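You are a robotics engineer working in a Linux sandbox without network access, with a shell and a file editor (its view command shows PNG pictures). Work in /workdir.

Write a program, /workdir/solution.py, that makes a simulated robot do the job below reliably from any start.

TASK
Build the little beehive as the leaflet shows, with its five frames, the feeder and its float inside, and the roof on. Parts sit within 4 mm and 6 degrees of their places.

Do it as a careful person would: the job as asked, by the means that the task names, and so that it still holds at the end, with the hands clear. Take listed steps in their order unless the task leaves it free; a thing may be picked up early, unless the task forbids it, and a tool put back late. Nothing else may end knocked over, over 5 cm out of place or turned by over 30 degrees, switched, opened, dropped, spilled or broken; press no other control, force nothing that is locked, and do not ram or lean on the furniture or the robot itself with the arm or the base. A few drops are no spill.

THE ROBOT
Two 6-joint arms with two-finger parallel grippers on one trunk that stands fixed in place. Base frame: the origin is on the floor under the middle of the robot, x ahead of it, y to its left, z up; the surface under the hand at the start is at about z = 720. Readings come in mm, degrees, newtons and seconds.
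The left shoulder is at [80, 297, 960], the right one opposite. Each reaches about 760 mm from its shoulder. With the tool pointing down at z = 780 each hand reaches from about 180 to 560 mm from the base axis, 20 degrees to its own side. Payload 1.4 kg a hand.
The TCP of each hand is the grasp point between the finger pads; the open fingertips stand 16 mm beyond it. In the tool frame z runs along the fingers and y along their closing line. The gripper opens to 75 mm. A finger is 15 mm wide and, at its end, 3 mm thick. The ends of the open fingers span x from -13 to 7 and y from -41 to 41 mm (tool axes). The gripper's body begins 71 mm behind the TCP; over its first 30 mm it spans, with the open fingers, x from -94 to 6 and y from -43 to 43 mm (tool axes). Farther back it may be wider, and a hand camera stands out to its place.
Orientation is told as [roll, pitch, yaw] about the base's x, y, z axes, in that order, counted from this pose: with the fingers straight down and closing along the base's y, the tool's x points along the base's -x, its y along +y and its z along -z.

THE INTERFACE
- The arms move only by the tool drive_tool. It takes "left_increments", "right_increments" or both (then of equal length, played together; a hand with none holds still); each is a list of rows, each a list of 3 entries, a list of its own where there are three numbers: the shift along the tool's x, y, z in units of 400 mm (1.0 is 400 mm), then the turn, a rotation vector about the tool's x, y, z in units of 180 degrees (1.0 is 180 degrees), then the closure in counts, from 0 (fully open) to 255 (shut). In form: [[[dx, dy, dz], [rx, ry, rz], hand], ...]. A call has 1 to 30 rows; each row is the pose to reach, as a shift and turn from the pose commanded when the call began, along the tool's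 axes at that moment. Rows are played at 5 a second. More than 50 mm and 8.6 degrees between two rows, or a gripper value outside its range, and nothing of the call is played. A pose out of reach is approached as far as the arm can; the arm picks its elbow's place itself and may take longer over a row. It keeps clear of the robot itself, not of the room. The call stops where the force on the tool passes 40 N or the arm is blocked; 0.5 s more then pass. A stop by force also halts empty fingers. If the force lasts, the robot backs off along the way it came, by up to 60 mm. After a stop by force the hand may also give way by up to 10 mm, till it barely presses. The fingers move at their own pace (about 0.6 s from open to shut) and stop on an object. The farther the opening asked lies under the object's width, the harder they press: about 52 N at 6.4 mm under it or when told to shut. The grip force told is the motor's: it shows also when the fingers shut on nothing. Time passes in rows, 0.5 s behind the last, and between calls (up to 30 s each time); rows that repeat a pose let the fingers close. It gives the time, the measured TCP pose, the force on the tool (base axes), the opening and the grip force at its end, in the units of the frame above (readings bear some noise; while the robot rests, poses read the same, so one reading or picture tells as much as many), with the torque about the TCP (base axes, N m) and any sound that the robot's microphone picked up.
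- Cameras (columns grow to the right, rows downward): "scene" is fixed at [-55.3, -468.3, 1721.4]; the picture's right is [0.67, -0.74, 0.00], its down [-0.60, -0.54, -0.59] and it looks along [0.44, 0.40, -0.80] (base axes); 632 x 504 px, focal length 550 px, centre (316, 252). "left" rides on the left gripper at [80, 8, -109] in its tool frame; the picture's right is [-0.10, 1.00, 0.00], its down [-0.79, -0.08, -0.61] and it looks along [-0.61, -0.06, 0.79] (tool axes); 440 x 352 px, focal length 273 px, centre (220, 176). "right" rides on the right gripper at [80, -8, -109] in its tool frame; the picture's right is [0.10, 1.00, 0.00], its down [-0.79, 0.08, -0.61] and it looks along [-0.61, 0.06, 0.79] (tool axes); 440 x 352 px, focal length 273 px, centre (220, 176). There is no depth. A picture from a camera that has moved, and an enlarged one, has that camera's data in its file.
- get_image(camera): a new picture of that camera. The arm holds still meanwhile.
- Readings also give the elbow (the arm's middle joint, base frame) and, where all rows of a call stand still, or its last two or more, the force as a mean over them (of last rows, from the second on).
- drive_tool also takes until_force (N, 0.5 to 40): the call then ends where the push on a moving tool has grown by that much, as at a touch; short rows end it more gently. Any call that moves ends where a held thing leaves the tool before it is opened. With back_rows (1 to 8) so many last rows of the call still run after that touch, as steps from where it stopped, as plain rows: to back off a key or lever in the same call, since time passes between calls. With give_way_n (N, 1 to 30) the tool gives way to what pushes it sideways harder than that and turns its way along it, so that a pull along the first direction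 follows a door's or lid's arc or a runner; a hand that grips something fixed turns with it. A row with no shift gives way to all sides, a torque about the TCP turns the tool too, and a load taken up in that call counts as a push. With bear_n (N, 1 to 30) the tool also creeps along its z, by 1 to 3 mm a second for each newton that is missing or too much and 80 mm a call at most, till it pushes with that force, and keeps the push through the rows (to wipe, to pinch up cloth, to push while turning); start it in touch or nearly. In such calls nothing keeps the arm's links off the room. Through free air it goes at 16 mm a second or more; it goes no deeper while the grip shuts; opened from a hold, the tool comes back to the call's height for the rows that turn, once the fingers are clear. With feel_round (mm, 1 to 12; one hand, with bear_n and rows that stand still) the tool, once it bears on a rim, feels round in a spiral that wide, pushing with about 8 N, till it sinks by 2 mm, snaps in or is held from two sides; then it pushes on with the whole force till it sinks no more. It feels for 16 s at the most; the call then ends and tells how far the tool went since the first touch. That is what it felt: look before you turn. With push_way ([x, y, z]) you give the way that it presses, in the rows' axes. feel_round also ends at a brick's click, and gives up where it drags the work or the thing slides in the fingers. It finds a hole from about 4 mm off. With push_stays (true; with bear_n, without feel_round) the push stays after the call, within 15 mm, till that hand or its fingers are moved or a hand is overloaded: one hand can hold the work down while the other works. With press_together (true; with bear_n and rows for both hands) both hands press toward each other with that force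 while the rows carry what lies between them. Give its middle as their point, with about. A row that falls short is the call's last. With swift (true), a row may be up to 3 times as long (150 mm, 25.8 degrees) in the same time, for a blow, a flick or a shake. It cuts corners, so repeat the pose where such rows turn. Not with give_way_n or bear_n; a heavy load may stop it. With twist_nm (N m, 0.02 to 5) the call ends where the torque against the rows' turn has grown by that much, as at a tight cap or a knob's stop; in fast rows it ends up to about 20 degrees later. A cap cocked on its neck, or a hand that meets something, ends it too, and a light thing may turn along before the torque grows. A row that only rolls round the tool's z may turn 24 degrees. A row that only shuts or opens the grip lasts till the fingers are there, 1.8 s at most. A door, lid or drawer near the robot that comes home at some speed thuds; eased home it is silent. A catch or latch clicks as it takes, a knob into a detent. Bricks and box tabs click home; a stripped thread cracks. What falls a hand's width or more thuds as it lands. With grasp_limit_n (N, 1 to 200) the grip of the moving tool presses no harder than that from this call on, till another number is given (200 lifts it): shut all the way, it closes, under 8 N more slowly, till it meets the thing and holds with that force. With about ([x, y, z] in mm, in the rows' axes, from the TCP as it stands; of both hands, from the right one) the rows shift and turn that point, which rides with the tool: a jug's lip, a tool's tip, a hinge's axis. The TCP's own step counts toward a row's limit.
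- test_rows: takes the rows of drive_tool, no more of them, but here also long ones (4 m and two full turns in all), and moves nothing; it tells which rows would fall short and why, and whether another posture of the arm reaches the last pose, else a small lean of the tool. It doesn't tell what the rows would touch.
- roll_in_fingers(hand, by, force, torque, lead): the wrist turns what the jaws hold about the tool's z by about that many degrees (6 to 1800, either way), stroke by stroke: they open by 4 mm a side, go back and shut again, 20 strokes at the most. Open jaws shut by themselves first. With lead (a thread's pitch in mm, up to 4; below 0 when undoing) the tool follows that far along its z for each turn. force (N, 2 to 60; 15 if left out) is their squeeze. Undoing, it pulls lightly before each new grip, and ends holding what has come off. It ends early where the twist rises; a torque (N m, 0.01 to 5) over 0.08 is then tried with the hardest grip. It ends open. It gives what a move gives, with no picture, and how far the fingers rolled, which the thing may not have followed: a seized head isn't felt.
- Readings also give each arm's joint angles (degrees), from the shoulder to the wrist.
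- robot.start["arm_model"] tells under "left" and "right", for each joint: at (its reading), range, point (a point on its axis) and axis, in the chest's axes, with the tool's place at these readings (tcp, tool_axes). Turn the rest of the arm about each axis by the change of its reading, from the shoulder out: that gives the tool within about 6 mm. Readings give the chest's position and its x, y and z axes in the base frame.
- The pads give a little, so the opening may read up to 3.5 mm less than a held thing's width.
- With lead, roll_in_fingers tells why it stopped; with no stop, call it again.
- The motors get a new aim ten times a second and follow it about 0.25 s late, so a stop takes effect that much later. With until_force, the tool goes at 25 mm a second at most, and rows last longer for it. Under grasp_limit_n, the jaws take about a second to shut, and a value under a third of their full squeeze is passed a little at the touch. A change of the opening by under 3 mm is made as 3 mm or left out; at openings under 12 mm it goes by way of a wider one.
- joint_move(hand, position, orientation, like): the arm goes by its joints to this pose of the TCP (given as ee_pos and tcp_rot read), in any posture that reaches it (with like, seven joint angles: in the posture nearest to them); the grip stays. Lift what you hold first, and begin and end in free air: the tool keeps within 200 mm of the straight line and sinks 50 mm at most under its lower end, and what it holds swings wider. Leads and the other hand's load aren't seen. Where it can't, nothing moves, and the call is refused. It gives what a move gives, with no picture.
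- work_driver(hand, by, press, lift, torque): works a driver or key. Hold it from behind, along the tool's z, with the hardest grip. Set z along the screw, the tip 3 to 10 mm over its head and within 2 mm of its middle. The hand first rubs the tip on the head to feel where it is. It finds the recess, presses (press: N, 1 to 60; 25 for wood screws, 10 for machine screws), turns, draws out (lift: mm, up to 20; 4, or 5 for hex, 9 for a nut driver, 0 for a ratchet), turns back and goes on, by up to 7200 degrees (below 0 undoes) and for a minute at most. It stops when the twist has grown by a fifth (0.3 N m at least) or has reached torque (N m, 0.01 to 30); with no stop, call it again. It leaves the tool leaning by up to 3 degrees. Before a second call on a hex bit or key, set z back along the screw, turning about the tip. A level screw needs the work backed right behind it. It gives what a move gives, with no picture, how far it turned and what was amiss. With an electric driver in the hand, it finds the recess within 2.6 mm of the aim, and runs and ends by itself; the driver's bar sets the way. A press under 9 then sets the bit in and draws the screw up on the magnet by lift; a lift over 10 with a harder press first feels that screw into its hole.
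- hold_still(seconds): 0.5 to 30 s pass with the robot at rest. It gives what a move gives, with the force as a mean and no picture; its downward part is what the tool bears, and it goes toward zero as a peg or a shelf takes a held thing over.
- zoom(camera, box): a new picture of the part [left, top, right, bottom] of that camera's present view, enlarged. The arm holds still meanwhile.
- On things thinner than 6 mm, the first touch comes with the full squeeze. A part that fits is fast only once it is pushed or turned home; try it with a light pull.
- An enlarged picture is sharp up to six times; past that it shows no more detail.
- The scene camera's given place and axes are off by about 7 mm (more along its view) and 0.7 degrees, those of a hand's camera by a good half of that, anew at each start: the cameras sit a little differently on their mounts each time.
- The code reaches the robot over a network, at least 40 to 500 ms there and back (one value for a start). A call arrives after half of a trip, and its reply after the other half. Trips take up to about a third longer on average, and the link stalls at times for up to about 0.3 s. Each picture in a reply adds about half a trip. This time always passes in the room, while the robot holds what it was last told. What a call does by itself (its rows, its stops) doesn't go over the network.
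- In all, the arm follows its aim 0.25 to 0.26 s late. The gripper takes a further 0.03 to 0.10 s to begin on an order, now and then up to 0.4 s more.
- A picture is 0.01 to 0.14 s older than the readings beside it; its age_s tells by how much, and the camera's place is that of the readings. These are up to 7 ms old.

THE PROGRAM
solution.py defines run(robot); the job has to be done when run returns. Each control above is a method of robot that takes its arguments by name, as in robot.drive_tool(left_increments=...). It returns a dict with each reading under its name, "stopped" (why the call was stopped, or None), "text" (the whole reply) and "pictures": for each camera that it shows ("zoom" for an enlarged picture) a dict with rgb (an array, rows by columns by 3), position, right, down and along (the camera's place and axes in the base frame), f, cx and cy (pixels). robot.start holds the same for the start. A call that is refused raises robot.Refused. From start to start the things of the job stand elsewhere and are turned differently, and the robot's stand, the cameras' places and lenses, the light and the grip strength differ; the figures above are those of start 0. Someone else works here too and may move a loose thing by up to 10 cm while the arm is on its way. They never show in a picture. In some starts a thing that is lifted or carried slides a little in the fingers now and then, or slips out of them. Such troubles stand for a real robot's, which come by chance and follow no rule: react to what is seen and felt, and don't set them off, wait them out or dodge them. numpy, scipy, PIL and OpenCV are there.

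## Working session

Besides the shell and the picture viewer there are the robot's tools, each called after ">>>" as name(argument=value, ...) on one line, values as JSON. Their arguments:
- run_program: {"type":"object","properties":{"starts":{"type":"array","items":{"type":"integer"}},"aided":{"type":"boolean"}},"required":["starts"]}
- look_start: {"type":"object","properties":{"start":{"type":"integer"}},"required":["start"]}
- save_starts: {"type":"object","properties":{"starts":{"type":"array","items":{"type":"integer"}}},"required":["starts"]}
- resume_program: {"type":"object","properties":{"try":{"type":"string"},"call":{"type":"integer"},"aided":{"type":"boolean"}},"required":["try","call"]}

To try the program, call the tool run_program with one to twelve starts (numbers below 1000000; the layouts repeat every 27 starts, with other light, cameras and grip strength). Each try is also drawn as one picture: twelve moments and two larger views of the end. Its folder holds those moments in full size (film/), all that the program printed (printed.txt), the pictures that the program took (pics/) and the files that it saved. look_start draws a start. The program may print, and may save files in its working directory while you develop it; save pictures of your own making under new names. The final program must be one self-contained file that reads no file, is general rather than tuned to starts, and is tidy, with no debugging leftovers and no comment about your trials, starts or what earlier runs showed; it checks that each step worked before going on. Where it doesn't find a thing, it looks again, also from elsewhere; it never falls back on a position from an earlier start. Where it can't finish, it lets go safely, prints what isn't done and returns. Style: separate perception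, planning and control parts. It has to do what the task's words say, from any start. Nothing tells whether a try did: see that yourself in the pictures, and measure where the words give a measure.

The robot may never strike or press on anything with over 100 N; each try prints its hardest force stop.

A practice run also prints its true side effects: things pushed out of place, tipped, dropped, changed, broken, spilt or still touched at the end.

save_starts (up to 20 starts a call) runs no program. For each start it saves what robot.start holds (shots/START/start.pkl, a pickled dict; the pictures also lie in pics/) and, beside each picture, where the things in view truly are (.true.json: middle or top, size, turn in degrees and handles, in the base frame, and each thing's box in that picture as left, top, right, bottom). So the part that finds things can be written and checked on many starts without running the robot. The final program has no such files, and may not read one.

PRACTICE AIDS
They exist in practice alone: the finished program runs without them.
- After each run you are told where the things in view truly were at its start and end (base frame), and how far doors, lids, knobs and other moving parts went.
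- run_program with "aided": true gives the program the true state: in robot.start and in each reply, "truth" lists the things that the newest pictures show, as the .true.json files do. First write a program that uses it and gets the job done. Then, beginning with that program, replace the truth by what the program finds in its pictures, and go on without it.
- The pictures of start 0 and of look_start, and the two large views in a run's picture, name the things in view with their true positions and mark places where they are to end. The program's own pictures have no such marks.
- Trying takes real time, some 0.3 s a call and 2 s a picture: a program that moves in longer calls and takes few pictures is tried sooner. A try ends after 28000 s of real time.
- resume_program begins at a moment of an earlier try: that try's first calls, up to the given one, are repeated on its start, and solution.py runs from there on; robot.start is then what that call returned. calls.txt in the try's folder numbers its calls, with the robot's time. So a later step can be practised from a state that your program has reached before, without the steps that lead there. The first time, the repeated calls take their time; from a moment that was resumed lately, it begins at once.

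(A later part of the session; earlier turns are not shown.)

```bash
cd /workdir; cat dev/lab.py; cat solution.py; ls runs/046_start167 | head -40
```

```text
"harness for experiments: logs calls, saves overlays, checkpoints, records belief operations for offline replay"
from dbg import *
import builtins,time,os,traceback,io
def log(*a):
    with open('log.txt' if LIVE[0] else '/dev/stdout','a') as o: print(ROBOT[0].n,*[' '.join('%.1f'%v for v in x) if isinstance(x,np.ndarray) else x for x in a],file=o)
builtins.log=log;builtins.tw=tw
from mc_build import *
import mc_build,mb_handle,sys
sys.modules['mb_build']=mc_build
mc_build.print=mb_handle.print=lambda *a:(log('PRINT',*a),LIVE[0] and builtins.print(ROBOT[0].n,*a))
READS=('head pan','joints allow','_mean force','stops so far','joints al','_ee_pos','_tcp_rot','_force:','_ft_torque','_grip_width','_joint','_elbow','time:','chest','truth')
class Logged:
    def __init__(s,robot): s.r=robot;s.n=0;s.start=robot.start;s.Refused=robot.Refused;s.truth=[];s.pics=0
    def __getattr__(s,k):
        f=getattr(s.r,k)
        def g(**a):
            s.n+=1;s.last=r=f(**a)
            if k=='drive_tool':
                s.truth=[];side='left' if 'left_increments' in a else 'right';extra=[l for l in r['text'].split('\n') if not any(w in l[:26] for w in READS) and l!=r['stopped']]
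                with open('looks.txt','a') as o: print(s.n,'drive',side,len(a[side+'_increments']),r[side+'_ee_pos'],r[side+'_force'],r[side+'_grip_width'],r['stopped'] or '',extra,file=o)
                if r['stopped'] or extra: log('!!',(r['stopped'] or '')[:110],extra)
            else: s.truth+=r.get('truth') or []
            return r
        return g
ROBOT=[None];DEPTH=[0];LIVE=[True]
class Names(pickle.Pickler):
    def persistent_id(s,o):
        if isinstance(o,Node): return ('node',o.name)
        if isinstance(o,ArmModel): return ('arm',o.name)
        if isinstance(o,Shape): return ('shape',next(k for k in SHAPES if SHAPES[k] is o))
        if isinstance(o,Picture): return ('pic',o.camera.name,cv2.imencode('.png',np.ascontiguousarray(o.rgb),[cv2.IMWRITE_PNG_COMPRESSION,1])[1].tobytes(),o.focal,tuple(o.centre),tuple(o.table_colour))
TRUE={'floor':'hive floor','end wall':'hive end wall','back wall':'hive back wall','front wall':'hive front wall','runner':'notched runner','frame':'comb frame','feeder':'syrup feeder','float':'feeder float','cork':'feed hole cork','roof':'hive roof'}
def true_error(belief,thing,truth):
    "estimated minus true place of the thing's middle in the hive, in the thing's axes"
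    F=[u for u in truth if u['name']=='hive floor'];c=[np.array(u['centre']) for u in truth if u['name']==TRUE.get(KIND[thing.name],thing.name)]
    if not F or not c: return None
    fl=belief.things['floor'];T=on_table(*F[0]['centre'][:2],F[0]['yaw'])@shift(0,19.1,0);L=inv(fl.pose)@thing.pose
    e=min((moved(L,thing.shape.middle)-moved(inv(T),p) for p in c),key=np.linalg.norm)
    return e@L[:3,:3] if np.linalg.norm(e)<25 else None
LASTF=[]
def true_place(B,s,truth):
    "true offset of a part from its place, in the hive's axes"
    F=[u for u in truth if u['name']=='hive floor'];c=[u for u in truth if u['name']==TRUE.get(KIND[s.name],s.name)]
    F=F or LASTF;LASTF[:]=F[:1]
    if not F or not c: return None
    T=on_table(*F[0]['centre'][:2],F[0]['yaw'])@shift(0,19.1,0);m=moved(s.place,(0,0,14) if s.name=='crown board' else SHAPES[KIND[s.name]].middle)
    u=min(c,key=lambda u:np.linalg.norm(moved(inv(T),u['centre'])-m))
    return np.r_[moved(inv(T),u['centre'])-m,(u['yaw']-F[0]['yaw']+45)%90-45,u['tilt']]
def pictures_seen(eyes,sight):
    n=ROBOT[0].n;os.makedirs('ov',exist_ok=True)
    f=sight
    for k,P in enumerate(f.pictures):
        m=n-len(f.pictures)+1+k
        cv2.imwrite(f'ov/{m:04d}.jpg',overlay(f,P,1.5 if P.size[0]<500 else 1.0444)[...,::-1],[cv2.IMWRITE_JPEG_QUALITY,90])
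        with open('looks.txt','a') as o: print(m,P.camera.name,round(P.focal),' '.join(f'{t.name}:{q/c:.2f}/{c:.0f}' for t,q,c in zip(f.things,f.found[k],f.count[k]) if c>5),file=o)
def recorded(cls,name):
    f=getattr(cls,name)
    def g(self,*a,**k):
        top=LIVE[0] and ROBOT[0] and not DEPTH[0]
        if top:
            with open('ops.bin','ab') as o: Names(o).dump((ROBOT[0].n,cls.__name__,name,a,k,ROBOT[0].truth if name in('explain','choose') else None))
        DEPTH[0]+=1
        try: r=f(self,*a,**k)
        finally: DEPTH[0]-=1
        if top and name=='explain' and OVERLAYS[0]: pictures_seen(self,r)
        if top and name=='choose' and OVERLAYS[0]: s=self.belief.snapshot();pictures_seen(self,Fit(self.belief,a[0]));self.belief.restore(s)
        return r
    setattr(cls,name,g)
OVERLAYS=[True]
for n in 'put lose loosen loosen_alike attach observe arm_moved reframe'.split(): recorded(Belief,n)
for n in 'explain find loosen settle_front choose measure_platform'.split(): recorded(Eyes,n)
def blame(b,sp,tool,full=False):
    pts=sp.points(tool);name=lambda f:next((t.name for t in b.things.values() if t.shape is f[0] and np.allclose(t.pose,f[1])),{id(POSTS):'posts',id(BACKDROP):'backdrop',id(TABLE_TOP[0]):'table'}.get(id(f[0]),'arm'))
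    r,f=min(((clearance(pts,[f],30),f) for f in sp.fixed+sp.other_arm),key=lambda x:x[0]);k=f[0].distance(moved(inv(f[1]),pts)).argmin()
    return name(f)+('/hand' if k<len(sp.bare_hand) else '/load' if k<len(sp.hand) else '/link')+(' %.1f at %s'%(r,moved(inv(tool),pts[k]).round()) if full else '')
def start_no(): return int(os.getcwd().split('start')[-1].split('_')[0])
def wire(B,r):
    for o in (B.eyes,*B.hands.values()): o.robot=r
def save(B,name):
    r=ROBOT[0];wire(B,None);pickle.dump((r.n,B),open(f'cp{r.n}.pkl','wb'));wire(B,r);log('==',name,'t=%.0f'%(time.time()-T0[0]))
def folder(run):
    "run: 23 or '23.4' (run.start)"
    a=str(run).split('.');return sorted(glob.glob('/workdir/runs/%03d_start%s'%(int(a[0]),a[1] if a[1:] else '*')))[0]
def checkpoint(run,call):
    n,B=pickle.load(open(folder(run)+'/cp%d.pkl'%call,'rb'))
    for t in B.belief.things.values():
        t.fallen=getattr(t,'fallen',False);same=[s for s in TOPPLED if t.name in SMALL and len(s.low)==len(t.shape.low) and np.allclose(s.low,t.shape.low)]
        t.shape=PLATFORM if t.name=='platform' else same[0] if same else SHAPES[KIND.get(t.name,t.name)]
    for t in B.belief.nodes: t.fallen=getattr(t,'fallen',False)
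    for h in B.hands.values(): h.force=np.zeros(3)
    return B
def load(robot,path):
    B=checkpoint(*path);r=ROBOT[0]=Logged(robot);r.n=path[1];wire(B,r);T0[0]=time.time()
    return B
T0=[time.time()]
def begin(robot,resume=None):
    if resume: return load(robot,resume)
    B=Builder(Logged(robot));ROBOT[0]=B.eyes.robot;save(B,'start');B.scout.survey()
    L=true_layout(start_no())
    log('survey',' '.join('%s %.0f/%.0f;'%(n,gap(L[n],B.belief.things[n].pose)[0],(yaw_of(inv(L[n])@B.belief.things[n].pose)+(90 if n!='floor' else 180))%(180 if n!='floor' else 360)-(90 if n!='floor' else 180)) for n in L))
    return B
def main(robot,resume=None,until=None):
    B=begin(robot,resume)
    for k,s in enumerate(ORDER):
        again=s in ORDER[:k]
        if resume and s.name in B.placed and not again: continue
        if not again: save(B,s.name)
        if s.name==until: break
        try: B.do(s)
        except Exception as e:
            log(traceback.format_exc());print(ROBOT[0].n,'FAILED',s.name,repr(e));save(B,'failed')
            for c in ('scene','left','right'): B.eyes.explain([B.eyes.take(c)])
            return
        if not again: log('TRUE',s.name,true_place(B,s,ROBOT[0].truth))
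    B.leave()
    print('done')
    return B
import sys; sys.path.insert(0,'/workdir/dev')
from lab import *
def run(robot): main(robot,resume=('46.167',69),until='end wall 2')
calls.txt
cp0.pkl
cp1748.pkl
cp215.pkl
cp259.pkl
cp302.pkl
cp337.pkl
cp383.pkl
cp408.pkl
cp432.pkl
cp513.pkl
cp549.pkl
cp582.pkl
cp616.pkl
cp650.pkl
cp687.pkl
cp69.pkl
cp707.pkl
cp737.pkl
cp807.pkl
film
film.png
log.txt
looks.txt
ops.bin
ov
pics
printed.txt
solution.py
```

```bash
cd /workdir; cat src/mb_handle.py
```

```text
from ma_scout import *

# ======================================================================================
# Control 3: handling a part. One hand works while the other one's camera watches.
# ======================================================================================


class Moved(Trouble):
    """A thing isn't where it was when the plan was made."""


class Missed(Trouble):
    """The fingers haven't found a thing where it was believed to be."""


class Jammed(Trouble):
    """The load has caught on something."""


class Berth:
    """Where a load is let go. Entry gives that pose as the belief now has it; base is the thing that takes the load.

    Stroke and rims are as in a step. A load that doesn't rest there goes the last of its way by itself.
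    """

    def __init__(self, base, entry, stroke, rims=(), rests=True):
        self.base, self.entry, self.stroke, self.rims, self.rests = base, entry, stroke, rims, rests

    def above(self, height):
        return self.entry() @ shift(0, 0, height)

    def heights(self, thing):
        """How far the thing's corners are above where they will be at the entry."""
        return (thing.corners - moved(self.entry(), thing.shape.corners))[:, 2]


class Handler:
    def __init__(self, belief, eyes, scout):
        self.belief, self.eyes, self.scout = belief, eyes, scout
        self.watcher = None

    # ---- looking

    def pictures(self, hand, thing, thorough=False):
        """Pictures of a thing from the working hand and from aside."""
        cameras = [self.watcher] * bool(self.watcher) + ["scene"] * (thorough or thing.name in SMALL or not self.watcher)
        return [self.eyes.take(hand.side)] + [self.eyes.take(camera, surrounds(thing, 35)) for camera in cameras]

    def look(self, hand, berth, unrest=0.0, thorough=False):
        """Looks at the load and its berth, each of which may have moved by this share of a slip or a nudge."""
        shaky = [thing for thing in (hand.load, berth.base) if thing is not None and thing.name not in RACKS]
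        for thing in shaky:
            self.eyes.loosen(thing, unrest)
        return self.eyes.explain(self.pictures(hand, hand.load, thorough), shaky)

    def seek(self, hand, root, picture):
        """Finds a thing that has been moved on the bench."""
        log("NOTE seek", root.name)
        self.belief.lose(root)
        if not self.eyes.find(picture, root):
            self.watcher, root.fallen = None, root.name in SMALL
            hand.rise(120)
            self.scout.locate([root])

    def shows_or_seek(self, hand, root, picture):
        """Seeks a loose thing that is missing in a picture; tells whether the picture says anything of it."""
        fit = self.eyes.explain([picture], [root])
        if fit.denies(self.belief.family(root)):
            self.seek(hand, root, picture)
        return fit.seen(self.belief.family(root))[1] >= 10

    def sight(self, hand, thing):
        """Makes sure that a thing is still where it was, by the other cameras if it is hidden from the hand's own."""
        root, before, tool, other = thing.line[-1], thing.pose, hand.pose, other_side(hand.side)
        if root.name in RACKS:
            self.eyes.look(hand.side)
            return
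        self.eyes.loosen(root, 0.25)
        if not (self.shows_or_seek(hand, root, self.eyes.take(hand.side))
                or self.shows_or_seek(hand, root, self.eyes.take("scene", surrounds(root, 110)))):
            log("NOTE hidden", root.name)
            if self.scout.turn_to(other, root.middle, 380, 35):
                self.shows_or_seek(hand, root, self.eyes.take(other))
            self.clear_for(hand.side, ())
        if (np.array(gap(before, thing.pose)) > (15, 8)).any():
            raise Moved(f"the {root.name} has been moved")
        if gap(tool, hand.pose)[0] > 15:
            raise Trouble(f"the {root.name} didn't show where the {hand.side} hand was to take it")

    # ---- sharing the room

    def clear_for(self, side, keep_off, stage=None):
        """Gets the other hand out of the way of these shapes, to watch the stage if there is one."""
        other, self.watcher = other_side(side), None
        for last_try in (False, True):
            try:
                if stage is None:
                    self.scout.park(other)
                elif self.scout.watch(other, stage, keep_off):
                    self.watcher = other
                return
            except NoWay:
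                if last_try:
                    raise
                self.scout.park(side)

    def travel(self, hand, goal):
        """Goes by a clear way; the other hand leaves if it is what bars the way."""
        try:
            hand.travel(goal)
        except NoWay:
            self.clear_for(hand.side, ())
            hand.travel(goal)

    # ---- taking

    def reach(self, hand, thing, tool, grips):
        """Brings the open fingers around a thing; the tool's pose is given in the thing's axes."""
        hand.grip(grips.opening)
        self.travel(hand, grips.back(thing.pose @ tool, HOVER))
        self.sight(hand, thing)
        hand.move((grips.back(thing.pose @ tool, 25), hand.SLOW))
        hand.learn(0.6)
        for _ in range(3):
            goal = thing.pose @ tool
            hand.move((grips.back(goal, 7), hand.SLOW), (goal, hand.CREEP))
            off = np.array(gap(hand.pose, goal))
            if (off < (7, 4)).all():
                hand.learn(0.5)
            self.eyes.look(hand.side)
            off = np.array(gap(hand.pose, thing.pose @ tool))
            log("reach", thing.name, tw(inv(thing.pose @ tool) @ hand.pose))
            if (off < (1.7, 1.5)).all():
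                return
        if (off > (4.5, 4)).any():
            raise Missed(f"the {hand.side} hand can't get at the {thing.name}")

    def grasp(self, hand, thing, tool, grips):
        self.reach(hand, thing, tool, grips)
        hand.grip(0)
        if not -3.6 < hand.opening - grips.width < 2.5:
            hand.grip(grips.opening)
            raise Missed(f"the fingers didn't shut on the {thing.name}")

    def take(self, hand, thing, plan):
        """Grips a thing and lifts it clear."""
        self.grasp(hand, thing, plan.open, plan.grips)
        self.belief.attach(thing, hand.model)
        hand.load, hand.hold = thing, hand.opening
        pads, skew = plan.held @ shift(0, 0, 10), gap(plan.open, plan.held)[1]
        self.belief.loosen(thing, spread(np.array([0.7, 1.5, 0.7]) + skew / 8, np.array([1, 0.7, 1]) + skew / 4), pads)
        self.belief.observe(thing, hand.model, inv(plan.held), spread((np.inf, 0.3, np.inf), (0.4, np.inf, 0.3)), pads)
        low, high = plan.grips.back(hand.pose, 10), plan.grips.back(hand.pose, HOVER)
        hand.move((low, hand.CREEP), (plan.sidestep @ low, hand.SLOW), (plan.sidestep @ high, hand.SLOW), jolt=0.1)
        self.eyes.look(hand.side, [thing])
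        log("in hand", hand.opening, tw(inv(plan.held) @ inv(thing.local)))

    def let_go(self, hand, parent, leeway, aside=np.eye(4)):
        """Opens the fingers by this much and draws them off, stepping aside if one of them has no room to open."""
        thing, hand.load = hand.load, None
        self.belief.attach(thing, parent)
        start = aside @ hand.pose
        hand.grip(hand.hold + leeway, *zip((start, *way_off(start)), (hand.CREEP, hand.CREEP, hand.SLOW)))
        hand.learn(0.8)

    # ---- setting down

    def align(self, hand, berth, height, tolerance, height_tolerance=2.2):
        """Brings the load straight above its entry, always coming from above so that the joints' friction acts alike."""
        thing = hand.load
        foot = thing.shape.corners[::2] if thing.shape.bounds[1, 2] > 100 else thing.shape.corners
        for share in (0.6, 0.45, 0.35, 0.35, 0.35):
            if not hand.lower(lifted(berth.entry(), height) @ inv(thing.local)):
                raise Jammed(f"the {thing.name} has caught on something")
            hand.learn(share)
            self.look(hand, berth)
            goal = lifted(berth.entry(), height)
            off = moved(thing.pose, foot) - moved(goal, foot)
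            log("align", tw(inv(goal) @ thing.pose), "%.2f" % self.belief.doubt(thing, berth.base))
            if np.abs(off[:, :2] @ goal[:2, :2]).max() < tolerance and np.abs(off[:, 2]).max() < height_tolerance:
                return

    def pass_rim(self, hand, berth, rim, tolerance):
        """Gets the load past a narrow opening: straight if it will go, else by feeling round."""
        thing = hand.load
        for feel in (False, True, True):
            self.align(hand, berth, rim + 3, tolerance)
            hand.move((lifted(berth.entry(), max(rim - 7, -0.5)) @ inv(thing.local), hand.CREEP), jolt=0.1)
            self.look(hand, berth, 0.1)
            log("pushed", tw(inv(berth.entry()) @ thing.pose))
            if feel and berth.heights(thing).max() >= rim - 2.8:
                hand.bear(5, feel=3)
                self.look(hand, berth, 0.1)
                log("felt", tw(inv(berth.entry()) @ thing.pose))
            if berth.heights(thing).max() < rim - 2.8:
                return
        raise Jammed(f"the {thing.name} won't go in")

    def seat(self, hand, berth):
        """Sets the load down on its seat, pressing only if it doesn't get there by itself."""
        thing = hand.load
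        if berth.heights(thing).min() > 12:
            self.align(hand, berth, 4, 1.0)
        hand.move((lifted(berth.entry(), -1.5) @ inv(thing.local), hand.CREEP), jolt=0.1)
        for force in (5, 9, 14, 0):
            self.look(hand, berth, 0.1)
            log("down", tw(inv(berth.entry()) @ thing.pose))
            if berth.heights(thing).mean() < 2:
                return
            if force:
                hand.bear(force, feel=3 if force > 5 else None)
        raise Jammed(f"the {thing.name} won't go home")

    def hover(self, hand, berth):
        """Holds the load still above its entry and makes sure of where both are."""
        thing = hand.load
        for _ in range(3):
            tools = np.array([berth.above(berth.stroke), berth.entry()]) @ inv(thing.local)
            if hand.model.slack(tools).min() < 0:
                raise NoWay(f"the {hand.side} hand can't reach the {thing.name}'s place as it holds it")
            self.travel(hand, tools[0])
            hand.move((tools[0] @ thing.local @ shift(0, 0, -4) @ inv(thing.local), hand.CREEP))
            hand.learn(0.6)
            fit = self.look(hand, berth, 0.25, thorough=True)
            if berth.base is not None and berth.base.name not in RACKS and fit.denies(self.belief.family(berth.base)):
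                self.seek(hand, berth.base, fit.pictures[0])
            if gap(thing.pose, berth.above(berth.stroke))[0] < 20:
                return
        raise Trouble(f"the {thing.name}'s place keeps moving")

    def set_down(self, hand, berth):
        """Brings the load to where it can be let go."""
        thing = hand.load
        for last_try in (False, False, True):
            self.hover(hand, berth)
            try:
                for rim, tolerance in berth.rims:
                    self.pass_rim(hand, berth, rim, tolerance)
                if berth.rests:
                    self.seat(hand, berth)
                elif not berth.rims:
                    self.align(hand, berth, 0, 1.0, 1.6)
                return
            except (Jammed, Blocked) as trouble:
                hand.rise(berth.stroke - berth.heights(thing).mean())
                if isinstance(trouble, Blocked):
                    self.clear_for(hand.side, ())
                if last_try:
                    raise
                print(trouble)

    def stand(self, thing, pose, doubt):
        """The thing stands on the bench at about this pose."""
        self.belief.put(thing, None, on_table(*pose[:2, 3], yaw_of(pose)), doubt * self.eyes.NUDGE + self.eyes.LEVEL)

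    def set_on_bench(self, hand, spot, leeway):
        thing = hand.load
        self.travel(hand, lifted(spot, HOVER) @ inv(thing.local))
        self.eyes.look(hand.side, [thing])
        hand.move((lifted(spot, 6) @ inv(thing.local), hand.SLOW))
        hand.learn(0.7)
        hand.move((lifted(spot, 6) @ inv(thing.local), hand.SLOW), (lifted(spot, -2) @ inv(thing.local), hand.CREEP), jolt=0.1)
        self.let_go(hand, None, leeway)
        self.stand(thing, thing.pose, 0.4)
        self.sight(hand, thing)

    def lay_down(self, hand):
        """Lowers the load onto whatever is under it, and lets it go."""
        hand.move((lifted(hand.pose, TABLE - 3 - hand.load.corners[:, 2].min()), hand.SLOW), until_force=8)
        self.let_go(hand, None, 14)

    # ---- finding a part that has left the fingers

    def refind(self, hand, thing, guesses, dark=False):
        """Finds a part at one of these guesses, looking from elsewhere if need be.

        If the first guess lies in the dark, pictures can't refine it, and it will do that the part shows at none of the others.
        """
        near = guesses[0][1] if guesses[0][0] is None else guesses[0][0].pose @ guesses[0][1]
        middle = moved(near, thing.shape.middle)
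        for elevation, aside in ((None, 0), (80, 0), (55, 60), (55, -60)):
            if elevation is not None:
                self.belief.put(thing, *guesses[0])
                self.clear_for(hand.side, ())
                hand.grip(75)
                self.scout.turn_to(hand.side, middle, 300, elevation, bearing_from(hand.side, middle) + aside)
            shows, nowhere_else = self.eyes.choose(self.pictures(hand, thing, thorough=True), thing, guesses)
            if dark and (gap(thing.pose, near)[0] < 12 if shows else nowhere_else and elevation is not None):
                return self.belief.put(thing, *guesses[0])
            if shows:
                return
        if thing.name not in LOOSE:
            self.belief.lose(thing)
            raise Lost(f"can't find the {thing.name}")
        self.belief.lose(thing, fallen=thing.name in SMALL)
        self.scout.locate([thing])
```

```bash
cd /workdir; cat src/ma_scout.py src/m9_hand.py
```

```text
from m9_hand import *

# ======================================================================================
# Control 2: moving the cameras, to find things and to learn the arms' errors
# ======================================================================================


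def other_side(side):
    return SIDES[side == "left"]


def bearing_from(side, target):
    return np.arctan2(*(target - SHOULDER[side])[1::-1]) / DEG


class Scout:
    # Spots (x, y) of the bench that the left hand searches; the right hand takes their mirror images.
    LOOKOUTS = ((420, 350), (430, 680), (400, 60), (240, 400), (240, 80), (520, 200))

    def __init__(self, belief, eyes, hands):
        self.belief, self.eyes, self.hands = belief, eyes, hands
        self.elbow_room = Space.ARM_GAP + 17

    def park(self, side):
        if self.hands[side].load is None and gap(self.hands[side].pose, PARKED[side])[0] > 30:
            self.hands[side].travel(PARKED[side])

    def _go_to_first(self, side, tools, keep_off=()):
        """Takes a hand to the first of these poses that is well clear, also of some more shapes; tells whether there was one."""
        hand = self.hands[side]
        space, tries = hand.space(), 0
        for tool in tools:
            points = space.points(tool)
            clear = clearance(points, space.fixed, 30) >= 30 and clearance(points, keep_off, self.elbow_room) >= self.elbow_room
            if tries < 12 and clear and space.room(tool) > 17:
                if tool is hand.pose:
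                    return True
                tries += 1
                if space.route(hand.pose, tool):
                    with contextlib.suppress(Blocked):
                        hand.travel(tool)
                        return True
        return False

    def turn_to(self, side, target, distance, elevation, bearing=None):
        """Points a hand's camera at a place; tells whether it could."""
        return self._go_to_first(side, viewpoints(self.belief, side, target, distance, elevation, bearing)[:150])

    def search(self, camera, wanted, around=None):
        """Takes a picture, corrects the belief by it, and searches it for those of the wanted things that are lost."""
        picture = self.eyes.take(camera, around)
        self.eyes.explain([picture])
        for thing in wanted:
            if thing.lost:
                self.eyes.find(picture, thing)

    def confirm(self, thing, side=None, elevation=60, aside=0):
        """Looks at a thing from near by; a loose thing that doesn't show there is lost again."""
        side = side or SIDES[int(thing.middle[1] < 0)]
        distance = 300 if thing.name in SMALL else 380
        if self.turn_to(side, thing.middle, distance, elevation - 15 * thing.fallen, bearing_from(side, thing.middle) + aside):
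            picture = self.eyes.take(side)
            if self.belief.family(thing) == [self.belief.things["floor"]]:
                self.eyes.settle_front(picture, thing)
            if self.eyes.explain([picture], [thing]).denies(self.belief.family(thing)):
                self.belief.lose(thing)
                self.eyes.find(picture, thing)
            if thing.fallen and not thing.lost:  # only an enlarged picture tells which way up it lies
                picture = self.eyes.take(side, surrounds(thing, 25))
                self.belief.lose(thing)
                thing.fallen = not self.eyes.find(picture, thing)

    def locate(self, wanted):
        """Searches for lost things: with the fixed camera, then with the hands' cameras from ever other places."""
        unsure = [thing for thing in wanted if thing.lost]
        free = [side for side in SIDES if self.hands[side].load is None]
        for side in free:
            self.park(side)
        views = [("scene", None, 0)] + [(side, np.array([x, y * (1 if side == "left" else -1), TABLE + 20.0]), aside)
                                        for aside in (0, 60, -60) for x, y in self.LOOKOUTS for side in free]
        for camera, spot, aside in views:
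            if spot is None or self.turn_to(camera, spot, 400, 62, bearing_from(camera, spot) + aside):
                self.search(camera, unsure)
            for thing in list(unsure):
                if not thing.lost:
                    self.confirm(thing, None if len(free) == 2 else free[0])
                    if not thing.lost:
                        unsure.remove(thing)
            if not unsure:
                return
        raise Lost("can't find: " + ", ".join(thing.name for thing in unsure))

    def survey(self):
        """Finds everything, then looks from more sides till both arms' errors are well known."""
        things = self.belief.things
        for stage in STAGES:
            self.locate([things[name] for name in stage])
        for side, rack in (("left", "wall rack"), ("right", "frame rack")):
            self.park(other_side(side))
            for name, elevation, aside in (("floor", 70, 60), (rack, 50, -50), ("floor", 45, -30)):
                self.confirm(things[name], side, elevation, aside)
        self.park("right")
        self.eyes.measure_platform()

    def watch(self, side, stage, keep_off):
        """Sets a hand where its camera best sees a part go in, out of the way of these shapes; else parks it."""
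        hand = self.hands[side]
        hand.grip(75)
        tools = viewpoints(self.belief, side, stage.middle, 400, 35)
        for corner in HAND_CORNERS[::3]:
            places = (tools @ np.r_[corner, 1])[:, :3]
            apart = [shape.distance(moved(inv(T), places)) for shape, T in keep_off + hand.space().other_arm]
            tools = tools[np.min(apart, axis=0) > self.elbow_room]
        tools = list(tools[::max(1, len(tools) // 160)])
        ratings = [stage.vagueness((tool @ hand.model.mount)[:3, 3]) for tool in tools]
        uv, depth = self.eyes.picture_from(side, self.eyes.lenses[side]).project(stage.middle)
        if 300 < depth < 560 and np.abs(uv - (220, 100)).max() < 65:
            tools, ratings = tools + [hand.pose], ratings + [0.8 * stage.vagueness(hand.model.camera.pose[:3, 3])]
        if self._go_to_first(side, [tools[k] for k in np.argsort(ratings)], keep_off):
            log("watch", side, "%.2f best %.2f scene %.2f" % (stage.vagueness(hand.model.camera.pose[:3, 3]), min(ratings), stage.vagueness(self.belief.cameras["scene"].pose[:3, 3])))
            return True
        self.park(side)
        return False
from m8_site import *

# ======================================================================================
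# Control 1: one arm
# ======================================================================================


class Trouble(Exception):
    """A step didn't go as planned."""


class NoWay(Trouble):
    """An arm can't get where it should."""


class Blocked(NoWay):
    """The robot has kept one arm from coming nearer to the other."""


class Lost(Trouble):
    """A thing doesn't show, wherever it is looked for."""


class Dropped(Trouble):
    """A part has slipped out of the fingers."""


class Hand:
    """Moves one arm by true poses of its tool and keeps the belief up with it."""

    FAST, SLOW, CREEP = (45.0, 8.0), (14.0, 3.0), (3.0, 0.8)
    FELL_SHORT = "it fell short"

    def __init__(self, robot, belief, side):
        self.robot, self.belief, self.side, self.model = robot, belief, side, belief.arms[side]
        self.command = self.model.reading
        self.closure, self.load, self.hold = 0, None, 0.0
        self.last_miss, self.force = np.zeros(6), np.zeros(3)

    @property
    def pose(self):
        return self.model.pose

    @property
    def opening(self):
        return self.model.opening

    @property
    def has_dropped(self):
        return self.load is not None and self.opening < max(self.hold - 3, self.hold / 2)

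    def space(self):
        return Space(self.belief, self.side, self.opening, self.load, self.load and inv(self.load.local))

    def _play(self, commands, slow, jolt, **options):
        """Plays commanded poses; returns why the robot stopped, if it did."""
        for first in range(0, len(commands), 30):
            chunk = commands[first:first + 30]
            twists = [twist_of(inv(self.command) @ T) for T in chunk]
            rows = [[(t[:3] / 400).tolist(), (t[3:] / np.pi).tolist(), self.closure] for t in twists]
            try:
                reply = self.robot.drive_tool(**{self.side + "_increments": rows}, **options)
            except self.robot.Refused as refusal:
                raise Trouble(f"a move was refused: {refusal}") from refusal
            reading, self.force = tool_reading(reply, self.side), np.array(reply[self.side + "_force"])
            stopped = reply["stopped"]
            halted = bool(stopped) or "out of reach" in reply["text"]  # the robot then counts rows from where the arm is
            passed = [reading] if stopped else chunk[:-1] + [reading]
            self.belief.arm_moved(self.side, passed, reply[self.side + "_grip_width"], slow and not stopped, jolt)
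            self.command = reading if halted else chunk[-1]
            if self.has_dropped:
                raise Dropped(f"the {self.load.name} has slipped out of the fingers")
            if "meet the other arm" in reply["text"]:
                raise Blocked(f"the other arm is in the {self.side} hand's way")
            if stopped or ("bear_n" not in options and gap(reading, chunk[-1])[0] > 25):
                return stopped or self.FELL_SHORT
        return None

    def _commands(self, legs):
        commands, last = [self.command], self.pose
        for goal, pace in legs:
            for T in between(last, goal, 25, 5):
                commands += between(commands[-1], self.model.command_for(T), *pace)
            last = goal
        return commands[1:]

    def move(self, *legs, jolt=0.0, **options):
        """Goes straight to each of these poses in turn; a leg is a pose and a pace."""
        return self._play(self._commands(legs), True, jolt, **options)

    def lower(self, tool):
        """Comes down to a pose from above, ending at a touch if the way is long; tells whether it got there."""
        guard = {"until_force": 12} if self.pose[2, 3] - tool[2, 3] > 14 else {}
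        stopped = self.move((lifted(tool, 7), self.SLOW), (tool, self.CREEP), **guard)
        return not stopped and self.pose[2, 3] - tool[2, 3] < 10

    def learn(self, share):
        """After a move in free air: counts later rows from nearer to where the arm came to rest, the more so where it sticks."""
        miss = twist_of(inv(self.command) @ self.model.reading)
        stuck = miss * self.last_miss > 0.6 * self.last_miss ** 2
        self.command, self.last_miss = self.command @ step(np.where(stuck, max(share, 0.7), share) * miss), miss

    def grip(self, opening, *legs):
        """Opens or shuts the fingers, and then goes on at once along these legs."""
        before, self.closure = self.closure, int(round(255 * (1 - np.clip(opening, 0, 75) / 75)))
        if legs:
            self._play([self.command] * 2 + self._commands(legs), True, 0.1)
        elif self.closure != before:
            self._play([self.command] * 3, True, 0.05)

    def bear(self, force, feel=None):
        """Creeps straight down till it pushes with this force; with feel (mm) it seeks an opening that far around."""
        options, before = {} if feel is None else {"feel_round": feel}, self.model.reading[:3, 3]
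        way = self.command[:3, :3].T @ (self.model.command_for(lifted(self.pose, -30))[:3, 3] - before)
        command = self.command.copy()
        if not self._play([self.command] * (1 if feel else 5), True, 0.1, bear_n=force, push_way=(way / np.linalg.norm(way)).tolist(), **options):
            command[:3, 3] = self.model.reading[:3, 3] - [0, 0, force / 2]
            self.command = command

    def rise(self, height):
        """Goes straight up, as far as the arm reaches."""
        self.move((highest(self.model, self.pose, self.pose[2, 3] + height), self.SLOW), jolt=0.1)

    def drag(self, tools):
        """Leads what the fingers hold over the bench through these poses, aiming ahead by as much as friction holds it back.

        Tells whether it got through; either way the arm ends without strain.
        """
        lead, jammed = np.zeros(3), False  # x, y and yaw
        for goal in tools:
            for _ in range(3):
                aim = shift(*goal[:3, 3] + [*lead[:2], 0]) @ turn("z", lead[2]) @ shift(*-goal[:3, 3]) @ goal
                stopped = self.move((aim, (8, 2.5)), jolt=0.05)
                miss = np.r_[(goal - self.pose)[:2, 3], yaw_of(goal @ inv(self.pose))]
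                lead += 0.75 * miss
                if np.hypot(*miss[:2]) < 3 and abs(miss[2]) < 1.5:
                    break
                jammed = stopped or np.hypot(*self.force[:2]) > 13 or abs(lead[2]) > 14
                if jammed:
                    break
            if jammed:
                break
        self.move((self.pose, self.SLOW))
        return not jammed

    def travel(self, goal):
        for _ in range(2):
            way = self.space().route(self.pose, goal, persistent=True)
            if way is None:
                raise NoWay(f"no clear way for the {self.side} hand")
            rows, last = [], self.command
            commands = [self.model.command_for(T) for T in way]
            for command, following in zip(commands, commands[1:] + [None]):
                if following is None or (np.array(gap(last, following)) > self.FAST).any():
                    rows += between(last, command, *self.FAST)
                    last = command
            stopped = self._play(rows, False, 0.0)
            if not stopped:
                return self.learn(0.4)
            if stopped != self.FELL_SHORT or np.hypot(*self.force[:2]) > 13:
                break
            self.learn(1.0)
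        raise Trouble(f"the {self.side} hand didn't get where it was sent: {stopped}")
```

```bash
cd /workdir/dev; grep -n "==\|PRINT\|aside\|NOTE" ../runs/046_start167/log.txt | head -40; OMP_NUM_THREADS=1 python3 tl.py 46.167 cork 60 760 base | fold -w 200 | head -20
```

```text
1:0 == start t=0
8:69 == end wall 1 t=266
10:69 aside cork right 273 288.0 -450.0
14:80 PRINT the cork has slipped out of the fingers
19:101 NOTE refound cork None 493.0 -66.0 720.0 -0.0 -0.0 -1.8
21:101 aside cork right 714 313.0 -450.0
24:112 PRINT the fingers didn't shut on the cork
26:113 aside cork right 273 288.0 -450.0
29:123 PRINT the fingers didn't shut on the cork
31:124 aside cork right 25 313.0 -450.0
51:215 == end wall 2 t=750
67:259 == back wall t=870
83:302 == front wall t=1005
96:337 == entrance block t=1116
110:383 == runner 1 t=1219
120:408 == runner 2 t=1286
130:432 == frame 1 t=1357
160:513 == frame 2 t=1619
174:549 == frame 3 t=1732
187:582 == frame 4 t=1833
200:616 == frame 5 t=1938
213:650 == feeder t=2036
227:687 == float t=2155
235:707 == crown board t=2245
247:737 == cork t=2343
270:807 == roof t=2919
292:857 PRINT the roof won't go home
315:914 PRINT the roof won't go in
334:968 PRINT the roof won't go in
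358:1040 PRINT the roof won't go in
376:1088 PRINT the roof won't go in
393:1133 PRINT the roof won't go in
411:1191 PRINT the roof won't go in
427:1235 PRINT the roof won't go in
444:1282 PRINT the roof won't go in
466:1348 PRINT the roof won't go in
482:1393 PRINT the roof won't go in
502:1447 PRINT the roof won't go in
523:1512 PRINT the roof won't go in
539:1554 PRINT the roof won't go in
46.167 62:(489 -77 732 y9 t0) 79:(478 -67 765 y9 t0) 83:(498 -75 737 y-25 t90) 116:(498 -72 737 y-12 t90) 127:(504 -75 737 y-45 t90) 133:(486 -70 767 y-44 t90) 442:(324 -453 737 y0 t90) 748:(322 -455 
773 y-14 t90) 753:(334 0 898 y-44 t89) 757:(332 -2 877 y-43 t88)
```

```bash
cd /workdir; cat src/m5_search.py
```

```text
from m4_track import *

# ======================================================================================
# Perception 3: taking pictures, and searching them for things whose place isn't known
# ======================================================================================


def table_colour(rgb):
    """The colour of the commonest light and nearly grey pixels."""
    colours = colour_features(cv2.GaussianBlur(rgb, (0, 0), 1.5)).reshape(-1, 3)
    colours, hue = colours[colours[:, 2] > np.percentile(colours[:, 2], 35)], np.array([0.07, -0.12])
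    for radius in (0.1, 0.06, 0.04):
        distance = np.linalg.norm(colours[:, :2] - hue, axis=1)
        near = colours[distance <= max(radius, np.percentile(distance, 2))]
        hue = np.median(near[:, :2], axis=0)
    return np.median(near, axis=0)


def within_work(spots):
    return (spots[..., 0] > 140) & (spots[..., 0] < 720) & (np.abs(spots[..., 1]) < 950)


class Search:
    """Looks for a group of shapes on the table by comparing drawings of it with a picture's colours."""

    def __init__(self, picture, group, known):
        self.picture, self.group = picture, group
        corners = np.concatenate([moved(T, shape.corners) for shape, T in group])
        self.corners = np.array(list(itertools.product(*zip(corners.min(0), corners.max(0)))))
        self.middle, self.length = self.corners.mean(0), np.ptp(corners, axis=0).max()
        axis = picture.rays(picture.size[None] / 2)[0]
        self.scale = picture.focal * max(-axis[2], 0.5) / (picture.camera.pose[2, 3] - TABLE)
        self.spacing = int(np.clip(self.length * self.scale / 45, 1, 8))
        small = picture.shrunk(self.spacing)
        colours = colour_features(cv2.GaussianBlur(small.rgb, (0, 0), 0.5)) - picture.table_colour
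        coarse = max(1, 4 // self.spacing)
        pixels = small.pixels(coarse)
        covered = small.cast(known, pixels.reshape(-1, 2))[1].reshape(pixels.shape[:2]) >= 0
        covered = cv2.resize(covered.astype(np.uint8), tuple(small.size), interpolation=cv2.INTER_NEAREST)
        self.free = 1 - cv2.dilate(covered, np.ones((3, 3))).astype(np.float32)
        table = likeness(colours, MATERIAL["table"])
        self.foreign = (1 - table) * self.free
        materials = {m for shape, _ in group for m in shape.material} - {MATERIAL["white"]}  # white is too like the table
        self.evidence = {m: (2 * likeness(colours, m) - 1 - table) * self.free for m in materials}
        self.alike = np.maximum(np.max(list(self.evidence.values()), axis=0), 0)
        self.small = small

    def _spot(self, uv):
        """The place at the group's middle height that shows at these pixels."""
        origin, rays = self.small.camera.pose[:3, 3], self.small.rays(uv)
        return origin + rays * ((TABLE + self.middle[2] - origin[2]) / np.minimum(rays[:, 2:], -0.05))

    def seeds(self, material, count):
        """Places with much of this material around them."""
        width = self.length * self.scale / self.spacing
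        heat = cv2.GaussianBlur(np.maximum(self.evidence[material], 0), (0, 0), width / 7).ravel()
        spots = self._spot(self.small.pixels(1).reshape(-1, 2))
        heat = heat * within_work(spots)
        for _ in range(count):
            if heat.max() < 0.06:
                return
            spot = spots[heat.argmax()]
            heat = heat * (np.linalg.norm(spots - spot, axis=1) > max(0.45 * self.length, 25))
            yield spot

    def _pose(self, spot, yaw):
        return on_table(*spot[:2], yaw) @ shift(-self.middle[0], -self.middle[1], 0)

    def compare(self, spot, yaw, leeway):
        """Score, best place within leeway (a share of the length), and the share of the group in view."""
        T = self._pose(spot, yaw)
        outline = self.small.project(moved(T, self.corners))[0]
        low, high = np.floor(outline.min(0)).astype(int) - 6, np.ceil(outline.max(0)).astype(int) + 6
        if (high - low).max() > 200:
            return -np.inf, spot, 0.0
        pixels = self.small.pixels(1, low, high)
        _, owner, material, _ = self.small.cast([(shape, T @ local) for shape, local in self.group], pixels.reshape(-1, 2))
        inside, material = (owner >= 0).reshape(pixels.shape[:2]), material.reshape(pixels.shape[:2])
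        around = (cv2.dilate(inside.astype(np.uint8), np.ones((5, 5))) > 0) & ~inside
        reach = max(1, int(leeway * (high - low).max()))
        window = self.small.pixels(1, low - reach, high + reach).astype(np.float32) - 0.5

        def total(image, mask):
            return cv2.matchTemplate(cv2.remap(image, window, None, cv2.INTER_NEAREST), mask.astype(np.float32), cv2.TM_CCORR)

        score = sum(total(image, inside & (material == m)) for m, image in self.evidence.items()) - 0.7 * total(self.alike, around)
        if self.length < 100:
            farther = cv2.dilate(inside.astype(np.uint8), np.ones((11, 11))) > (inside | around)
            score -= total(self.foreign, farther) * inside.sum() / max(farther.sum(), 1)
        row, column = np.unravel_index(score.argmax(), score.shape)
        found = self._spot(self.small.project(spot)[0][None] + [column - reach, row - reach])[0]
        telling = inside & (material != MATERIAL["white"])
        area = max(telling.sum(), 1)
        return score.max() / area, found, total(self.free, telling)[row, column] / area

    def best_near(self, spot, yaws):
        """Score, share in view and pose of the best fit near this place, for each good yaw."""
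        results = sorted(((*self.compare(spot, yaw, 0.3), yaw) for yaw in yaws), key=lambda r: -r[0])
        for _, spot, _, yaw in results[:3]:
            for turn_by in (5, 2.5) if len(yaws) > 1 else (0, 0):
                score, spot, share, yaw = max(((*self.compare(spot, a, 0.08), a) for a in {yaw - turn_by, yaw, yaw + turn_by}), key=lambda r: r[0])
            yield score, share, self._pose(spot, yaw)


# For the search: a thing's telling material and the yaws that look different. A thing is sought
# only when those of the stages before it are found, since it could be mistaken for a part of them.
LOOKS = {
    "wall rack": ("blue", [0]), "frame rack": ("pine", [0]), "floor": ("wood", range(0, 360, 15)),
    "roof": ("felt", range(0, 180, 15)), "runner rack": ("wood", [0]), "crown board": ("pine", range(0, 180, 15)),
    "entrance block": ("red", range(0, 180, 15)), "float": ("pine", range(0, 180, 10)), "cork": ("cork", [0]),
}
STAGES = (("wall rack", "frame rack", "floor"), ("roof", "runner rack", "crown board"), SMALL)


def surrounds(thing, margin):
    """Points that enclose a thing with a margin."""
    return np.concatenate([thing.corners + margin * np.array(way) for way in ((1, 1, 0), (-1, -1, 0), (1, -1, -1), (-1, 1, 0))])


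class Eyes:
    # How far a thing may have gone unnoticed and still be followed: on the table, and in the fingers.
    NUDGE, SLIP = spread((7, 7, 0), (0, 0, 4)), spread((6, 0.2, 6), (0.3, 7, 0.3))
    LEVEL = spread((0, 0, 0.1), (0.03, 0.03, 0))
    ALONG_AXES = [shift(*far * way) for far in (-84, -62, -40, -20, 20, 40, 62, 84) for way in np.eye(2)]

    def __init__(self, robot, belief):
        self.robot, self.belief = robot, belief
        self.lenses = robot.start["pictures"]
        self.table_colours = {name: table_colour(lens["rgb"]) for name, lens in self.lenses.items()}

    def picture_from(self, name, data):
        return Picture(self.belief.cameras[name], data["rgb"], data["f"], (data["cx"], data["cy"]), self.table_colours[name])

    def take(self, name, around=None):
        """A picture, enlarged as far as these points still show in it."""
        whole = self.picture_from(name, self.lenses[name])
        if around is not None:
            uv = np.clip(whole.project(around)[0], 0, whole.size)
            share = max(((np.ptp(uv, axis=0) + 12) / whole.size).max(), 1 / 5)
            if share < 0.85:
                low = np.clip((uv.min(0) + uv.max(0) - whole.size * share) / 2, 0, whole.size * (1 - share))
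                box = [float(edge) for edge in (*low, *(low + whole.size * share))]
                return self.picture_from(name, self.robot.zoom(camera=name, box=box)["pictures"]["zoom"])
        return self.picture_from(name, self.robot.get_image(camera=name)["pictures"][name])

    def _fit(self, pictures):
        """Fits the pictures; things that don't show where they are believed to be get no say."""
        before = self.belief.snapshot()
        fit = Fit(self.belief, pictures)
        doubtful = fit.found.sum(0) < 0.3 * fit.count.sum(0)
        if fit.count[:, doubtful].sum() <= 12:
            return fit
        self.belief.restore(before)
        return Fit(self.belief, pictures, list(itertools.compress(fit.things, doubtful)))

    def loosen(self, thing, share):
        """Allows for a share of a nudge or, if the thing is held, of a slip."""
        if isinstance(thing.parent, ArmModel):
            self.belief.loosen(thing, share * self.SLIP, inv(thing.local) @ shift(0, 0, 8))
        elif thing.parent is None:
            self.belief.loosen(thing, share * self.NUDGE)

    def _fit_moved(self, pictures, thing, before, local):
        """Fits the pictures anew with a thing at about this pose; gives the fit and the belief before and after it."""
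        self.belief.restore(before)
        thing.local = local
        self.loosen(thing, 1.0)
        loosened = self.belief.snapshot()
        return self._fit(pictures), loosened, self.belief.snapshot()

    def explain(self, pictures, shaky=()):
        """Corrects the belief by pictures; a shaky thing is taken to have moved if that explains them clearly better.

        A loose thing that has gone far along one of its axes still matches by some edges, so it is tried along them too.
        """
        before = self.belief.snapshot()
        sight = self._fit(pictures)
        for thing, (poor, offsets) in itertools.product(shaky, ((0.72, [np.eye(4)]), (0.66, self.ALONG_AXES))):
            family, local, after = self.belief.family(thing), thing.local, self.belief.snapshot()
            share, count = sight.seen(family)
            if count < 10 or share >= poor or (len(offsets) > 1 and not (thing.name in LOOSE and share > 0.3)):
                continue
            trials = [self._fit_moved(pictures, thing, before, local @ offset) for offset in offsets]
            other, loosened, fitted = max(trials, key=lambda trial: trial[0].evidence(family))
            if other.shows(family) and other.seen(family)[0] > share + 0.12 + 3 / count and other.seen(family)[1] > 0.6 * count:
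                log("moved", thing.name, len(offsets), "%.2f/%d ->" % (share, count), "%.2f/%d" % other.seen(family))
                sight, before, after = other, loosened, fitted
            self.belief.restore(after)
        return sight

    def settle_front(self, picture, thing):
        """Turns a nearly symmetric thing round if the picture suits that better."""
        before, results = self.belief.snapshot(), []
        for _ in range(2):
            trial = self.belief.snapshot()
            results.append(self._fit([picture]).evidence([thing]))
            self.belief.restore(trial)
            self.belief.reframe(thing, thing.shape, turn("z", 180))
        self.belief.restore(before)
        log("front", np.array(results))
        if results[1] > results[0] + 5:
            self.belief.reframe(thing, thing.shape, turn("z", 180))

    def choose(self, pictures, thing, guesses):
        """Sets a thing at the guess (parent, local pose, deviations) that the pictures bear out best, the first if in doubt.

        Tells whether it shows there, and whether it is clearly at none of the later guesses.
        """
        before, results = self.belief.snapshot(), []
        for k, guess in enumerate(guesses):
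            self.belief.restore(before)
            self.belief.put(thing, *guess)
            fit = self._fit(pictures)
            share, count = fit.seen([thing])
            singles = [fit.seen([thing], single) for single in range(len(pictures))]
            share = min([share] + [part + 0.25 for part, samples in singles if samples >= 30])  # no picture may flatly deny it
            results.append(((share - 0.4) * count * (0.85 if k else 1) - 2 * (k > 0), share, count, self.belief.snapshot()))
        log("choose", thing.name, *["%.2f/%d" % r[1:3] for r in results])
        _, share, count, best = max(results, key=lambda result: result[0])
        self.belief.restore(best)
        return share > 0.42 and count >= 10, all(share < 0.42 and count >= 10 for _, share, count, _ in results[1:])

    def measure_platform(self):
        """Only the fixed camera sees the edge of the robot's platform clearly enough."""
        platform = self.belief.things["platform"]
        platform.shape = PLATFORM_EDGE
        self.look("scene")
        platform.shape = PLATFORM

    def look(self, name, shaky=()):
        return self.explain([self.take(name)], shaky)

    def _try_pose(self, picture, thing, pose):
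        """Sets a thing on the table, on the line of sight to this pose, and fits the picture."""
        self.belief.put(thing, None, pose, spread((40, 40, 0), (0, 0, 0.1 if thing.name in RACKS else 4)) + self.LEVEL)
        frame = shift(*thing.shape.middle)
        frame[:3, :3] = pose[:3, :3].T @ picture.camera.pose[:3, :3]
        self.belief.observe(thing, picture.camera, inv(picture.camera.pose) @ pose, spread((4, 4, np.inf), np.inf), frame)
        return Fit(self.belief, [picture])

    def _guesses(self, picture, thing, shape):
        """The best few poses, with their scores, at which a picture shows the colours of a thing that has this shape."""
        material, yaws = LOOKS[thing.name]
        group = [(shape if member is thing else member.shape, inv(thing.pose) @ member.pose) for member in self.belief.family(thing)]
        search = Search(picture, group, [(other.shape, other.pose) for other in self.belief.known()] + self.belief.robot_shapes())
        guesses = [guess for spot in search.seeds(MATERIAL[material], 4)
                   for guess in search.best_near(spot, range(0, 360, 15) if shape in TOPPLED else yaws)]
        guesses = [(score, shape, pose) for score, share, pose in guesses if share > 0.6 and score > 0.25 * share and within_work(pose[:3, 3])]
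        return sorted(guesses, key=lambda guess: -guess[0])[:4]

    def find(self, picture, thing):
        """Searches a picture for a lost thing; puts it where it shows, if its edges bear that out."""
        family = self.belief.family(thing)
        shapes = [shape for name, shape in SHAPES.items() if name.startswith(thing.name)] if thing.fallen else [thing.shape]
        guesses = [guess for shape in shapes for guess in self._guesses(picture, thing, shape)]
        if len(family) > 1 and thing.name not in RACKS:
            guesses.append((0.3, thing.shape, thing.pose))  # the hive may only have been hidden
        before = best = self.belief.snapshot()
        best_rating = 0
        for score, shape, pose in guesses:
            self.belief.restore(before)
            thing.shape = shape
            support, count = self._try_pose(picture, thing, pose).seen(family)
            log("rest", thing.name, shape.bounds[1].round(), "%.2f %.2f/%d" % (score, support, count), tw(thing.local)) if thing.fallen else None
            if support > 0.55 and count >= 8 and support + score > best_rating:
                best, best_rating = self.belief.snapshot(), support + score
        self.belief.restore(best)
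        return not thing.lost
```

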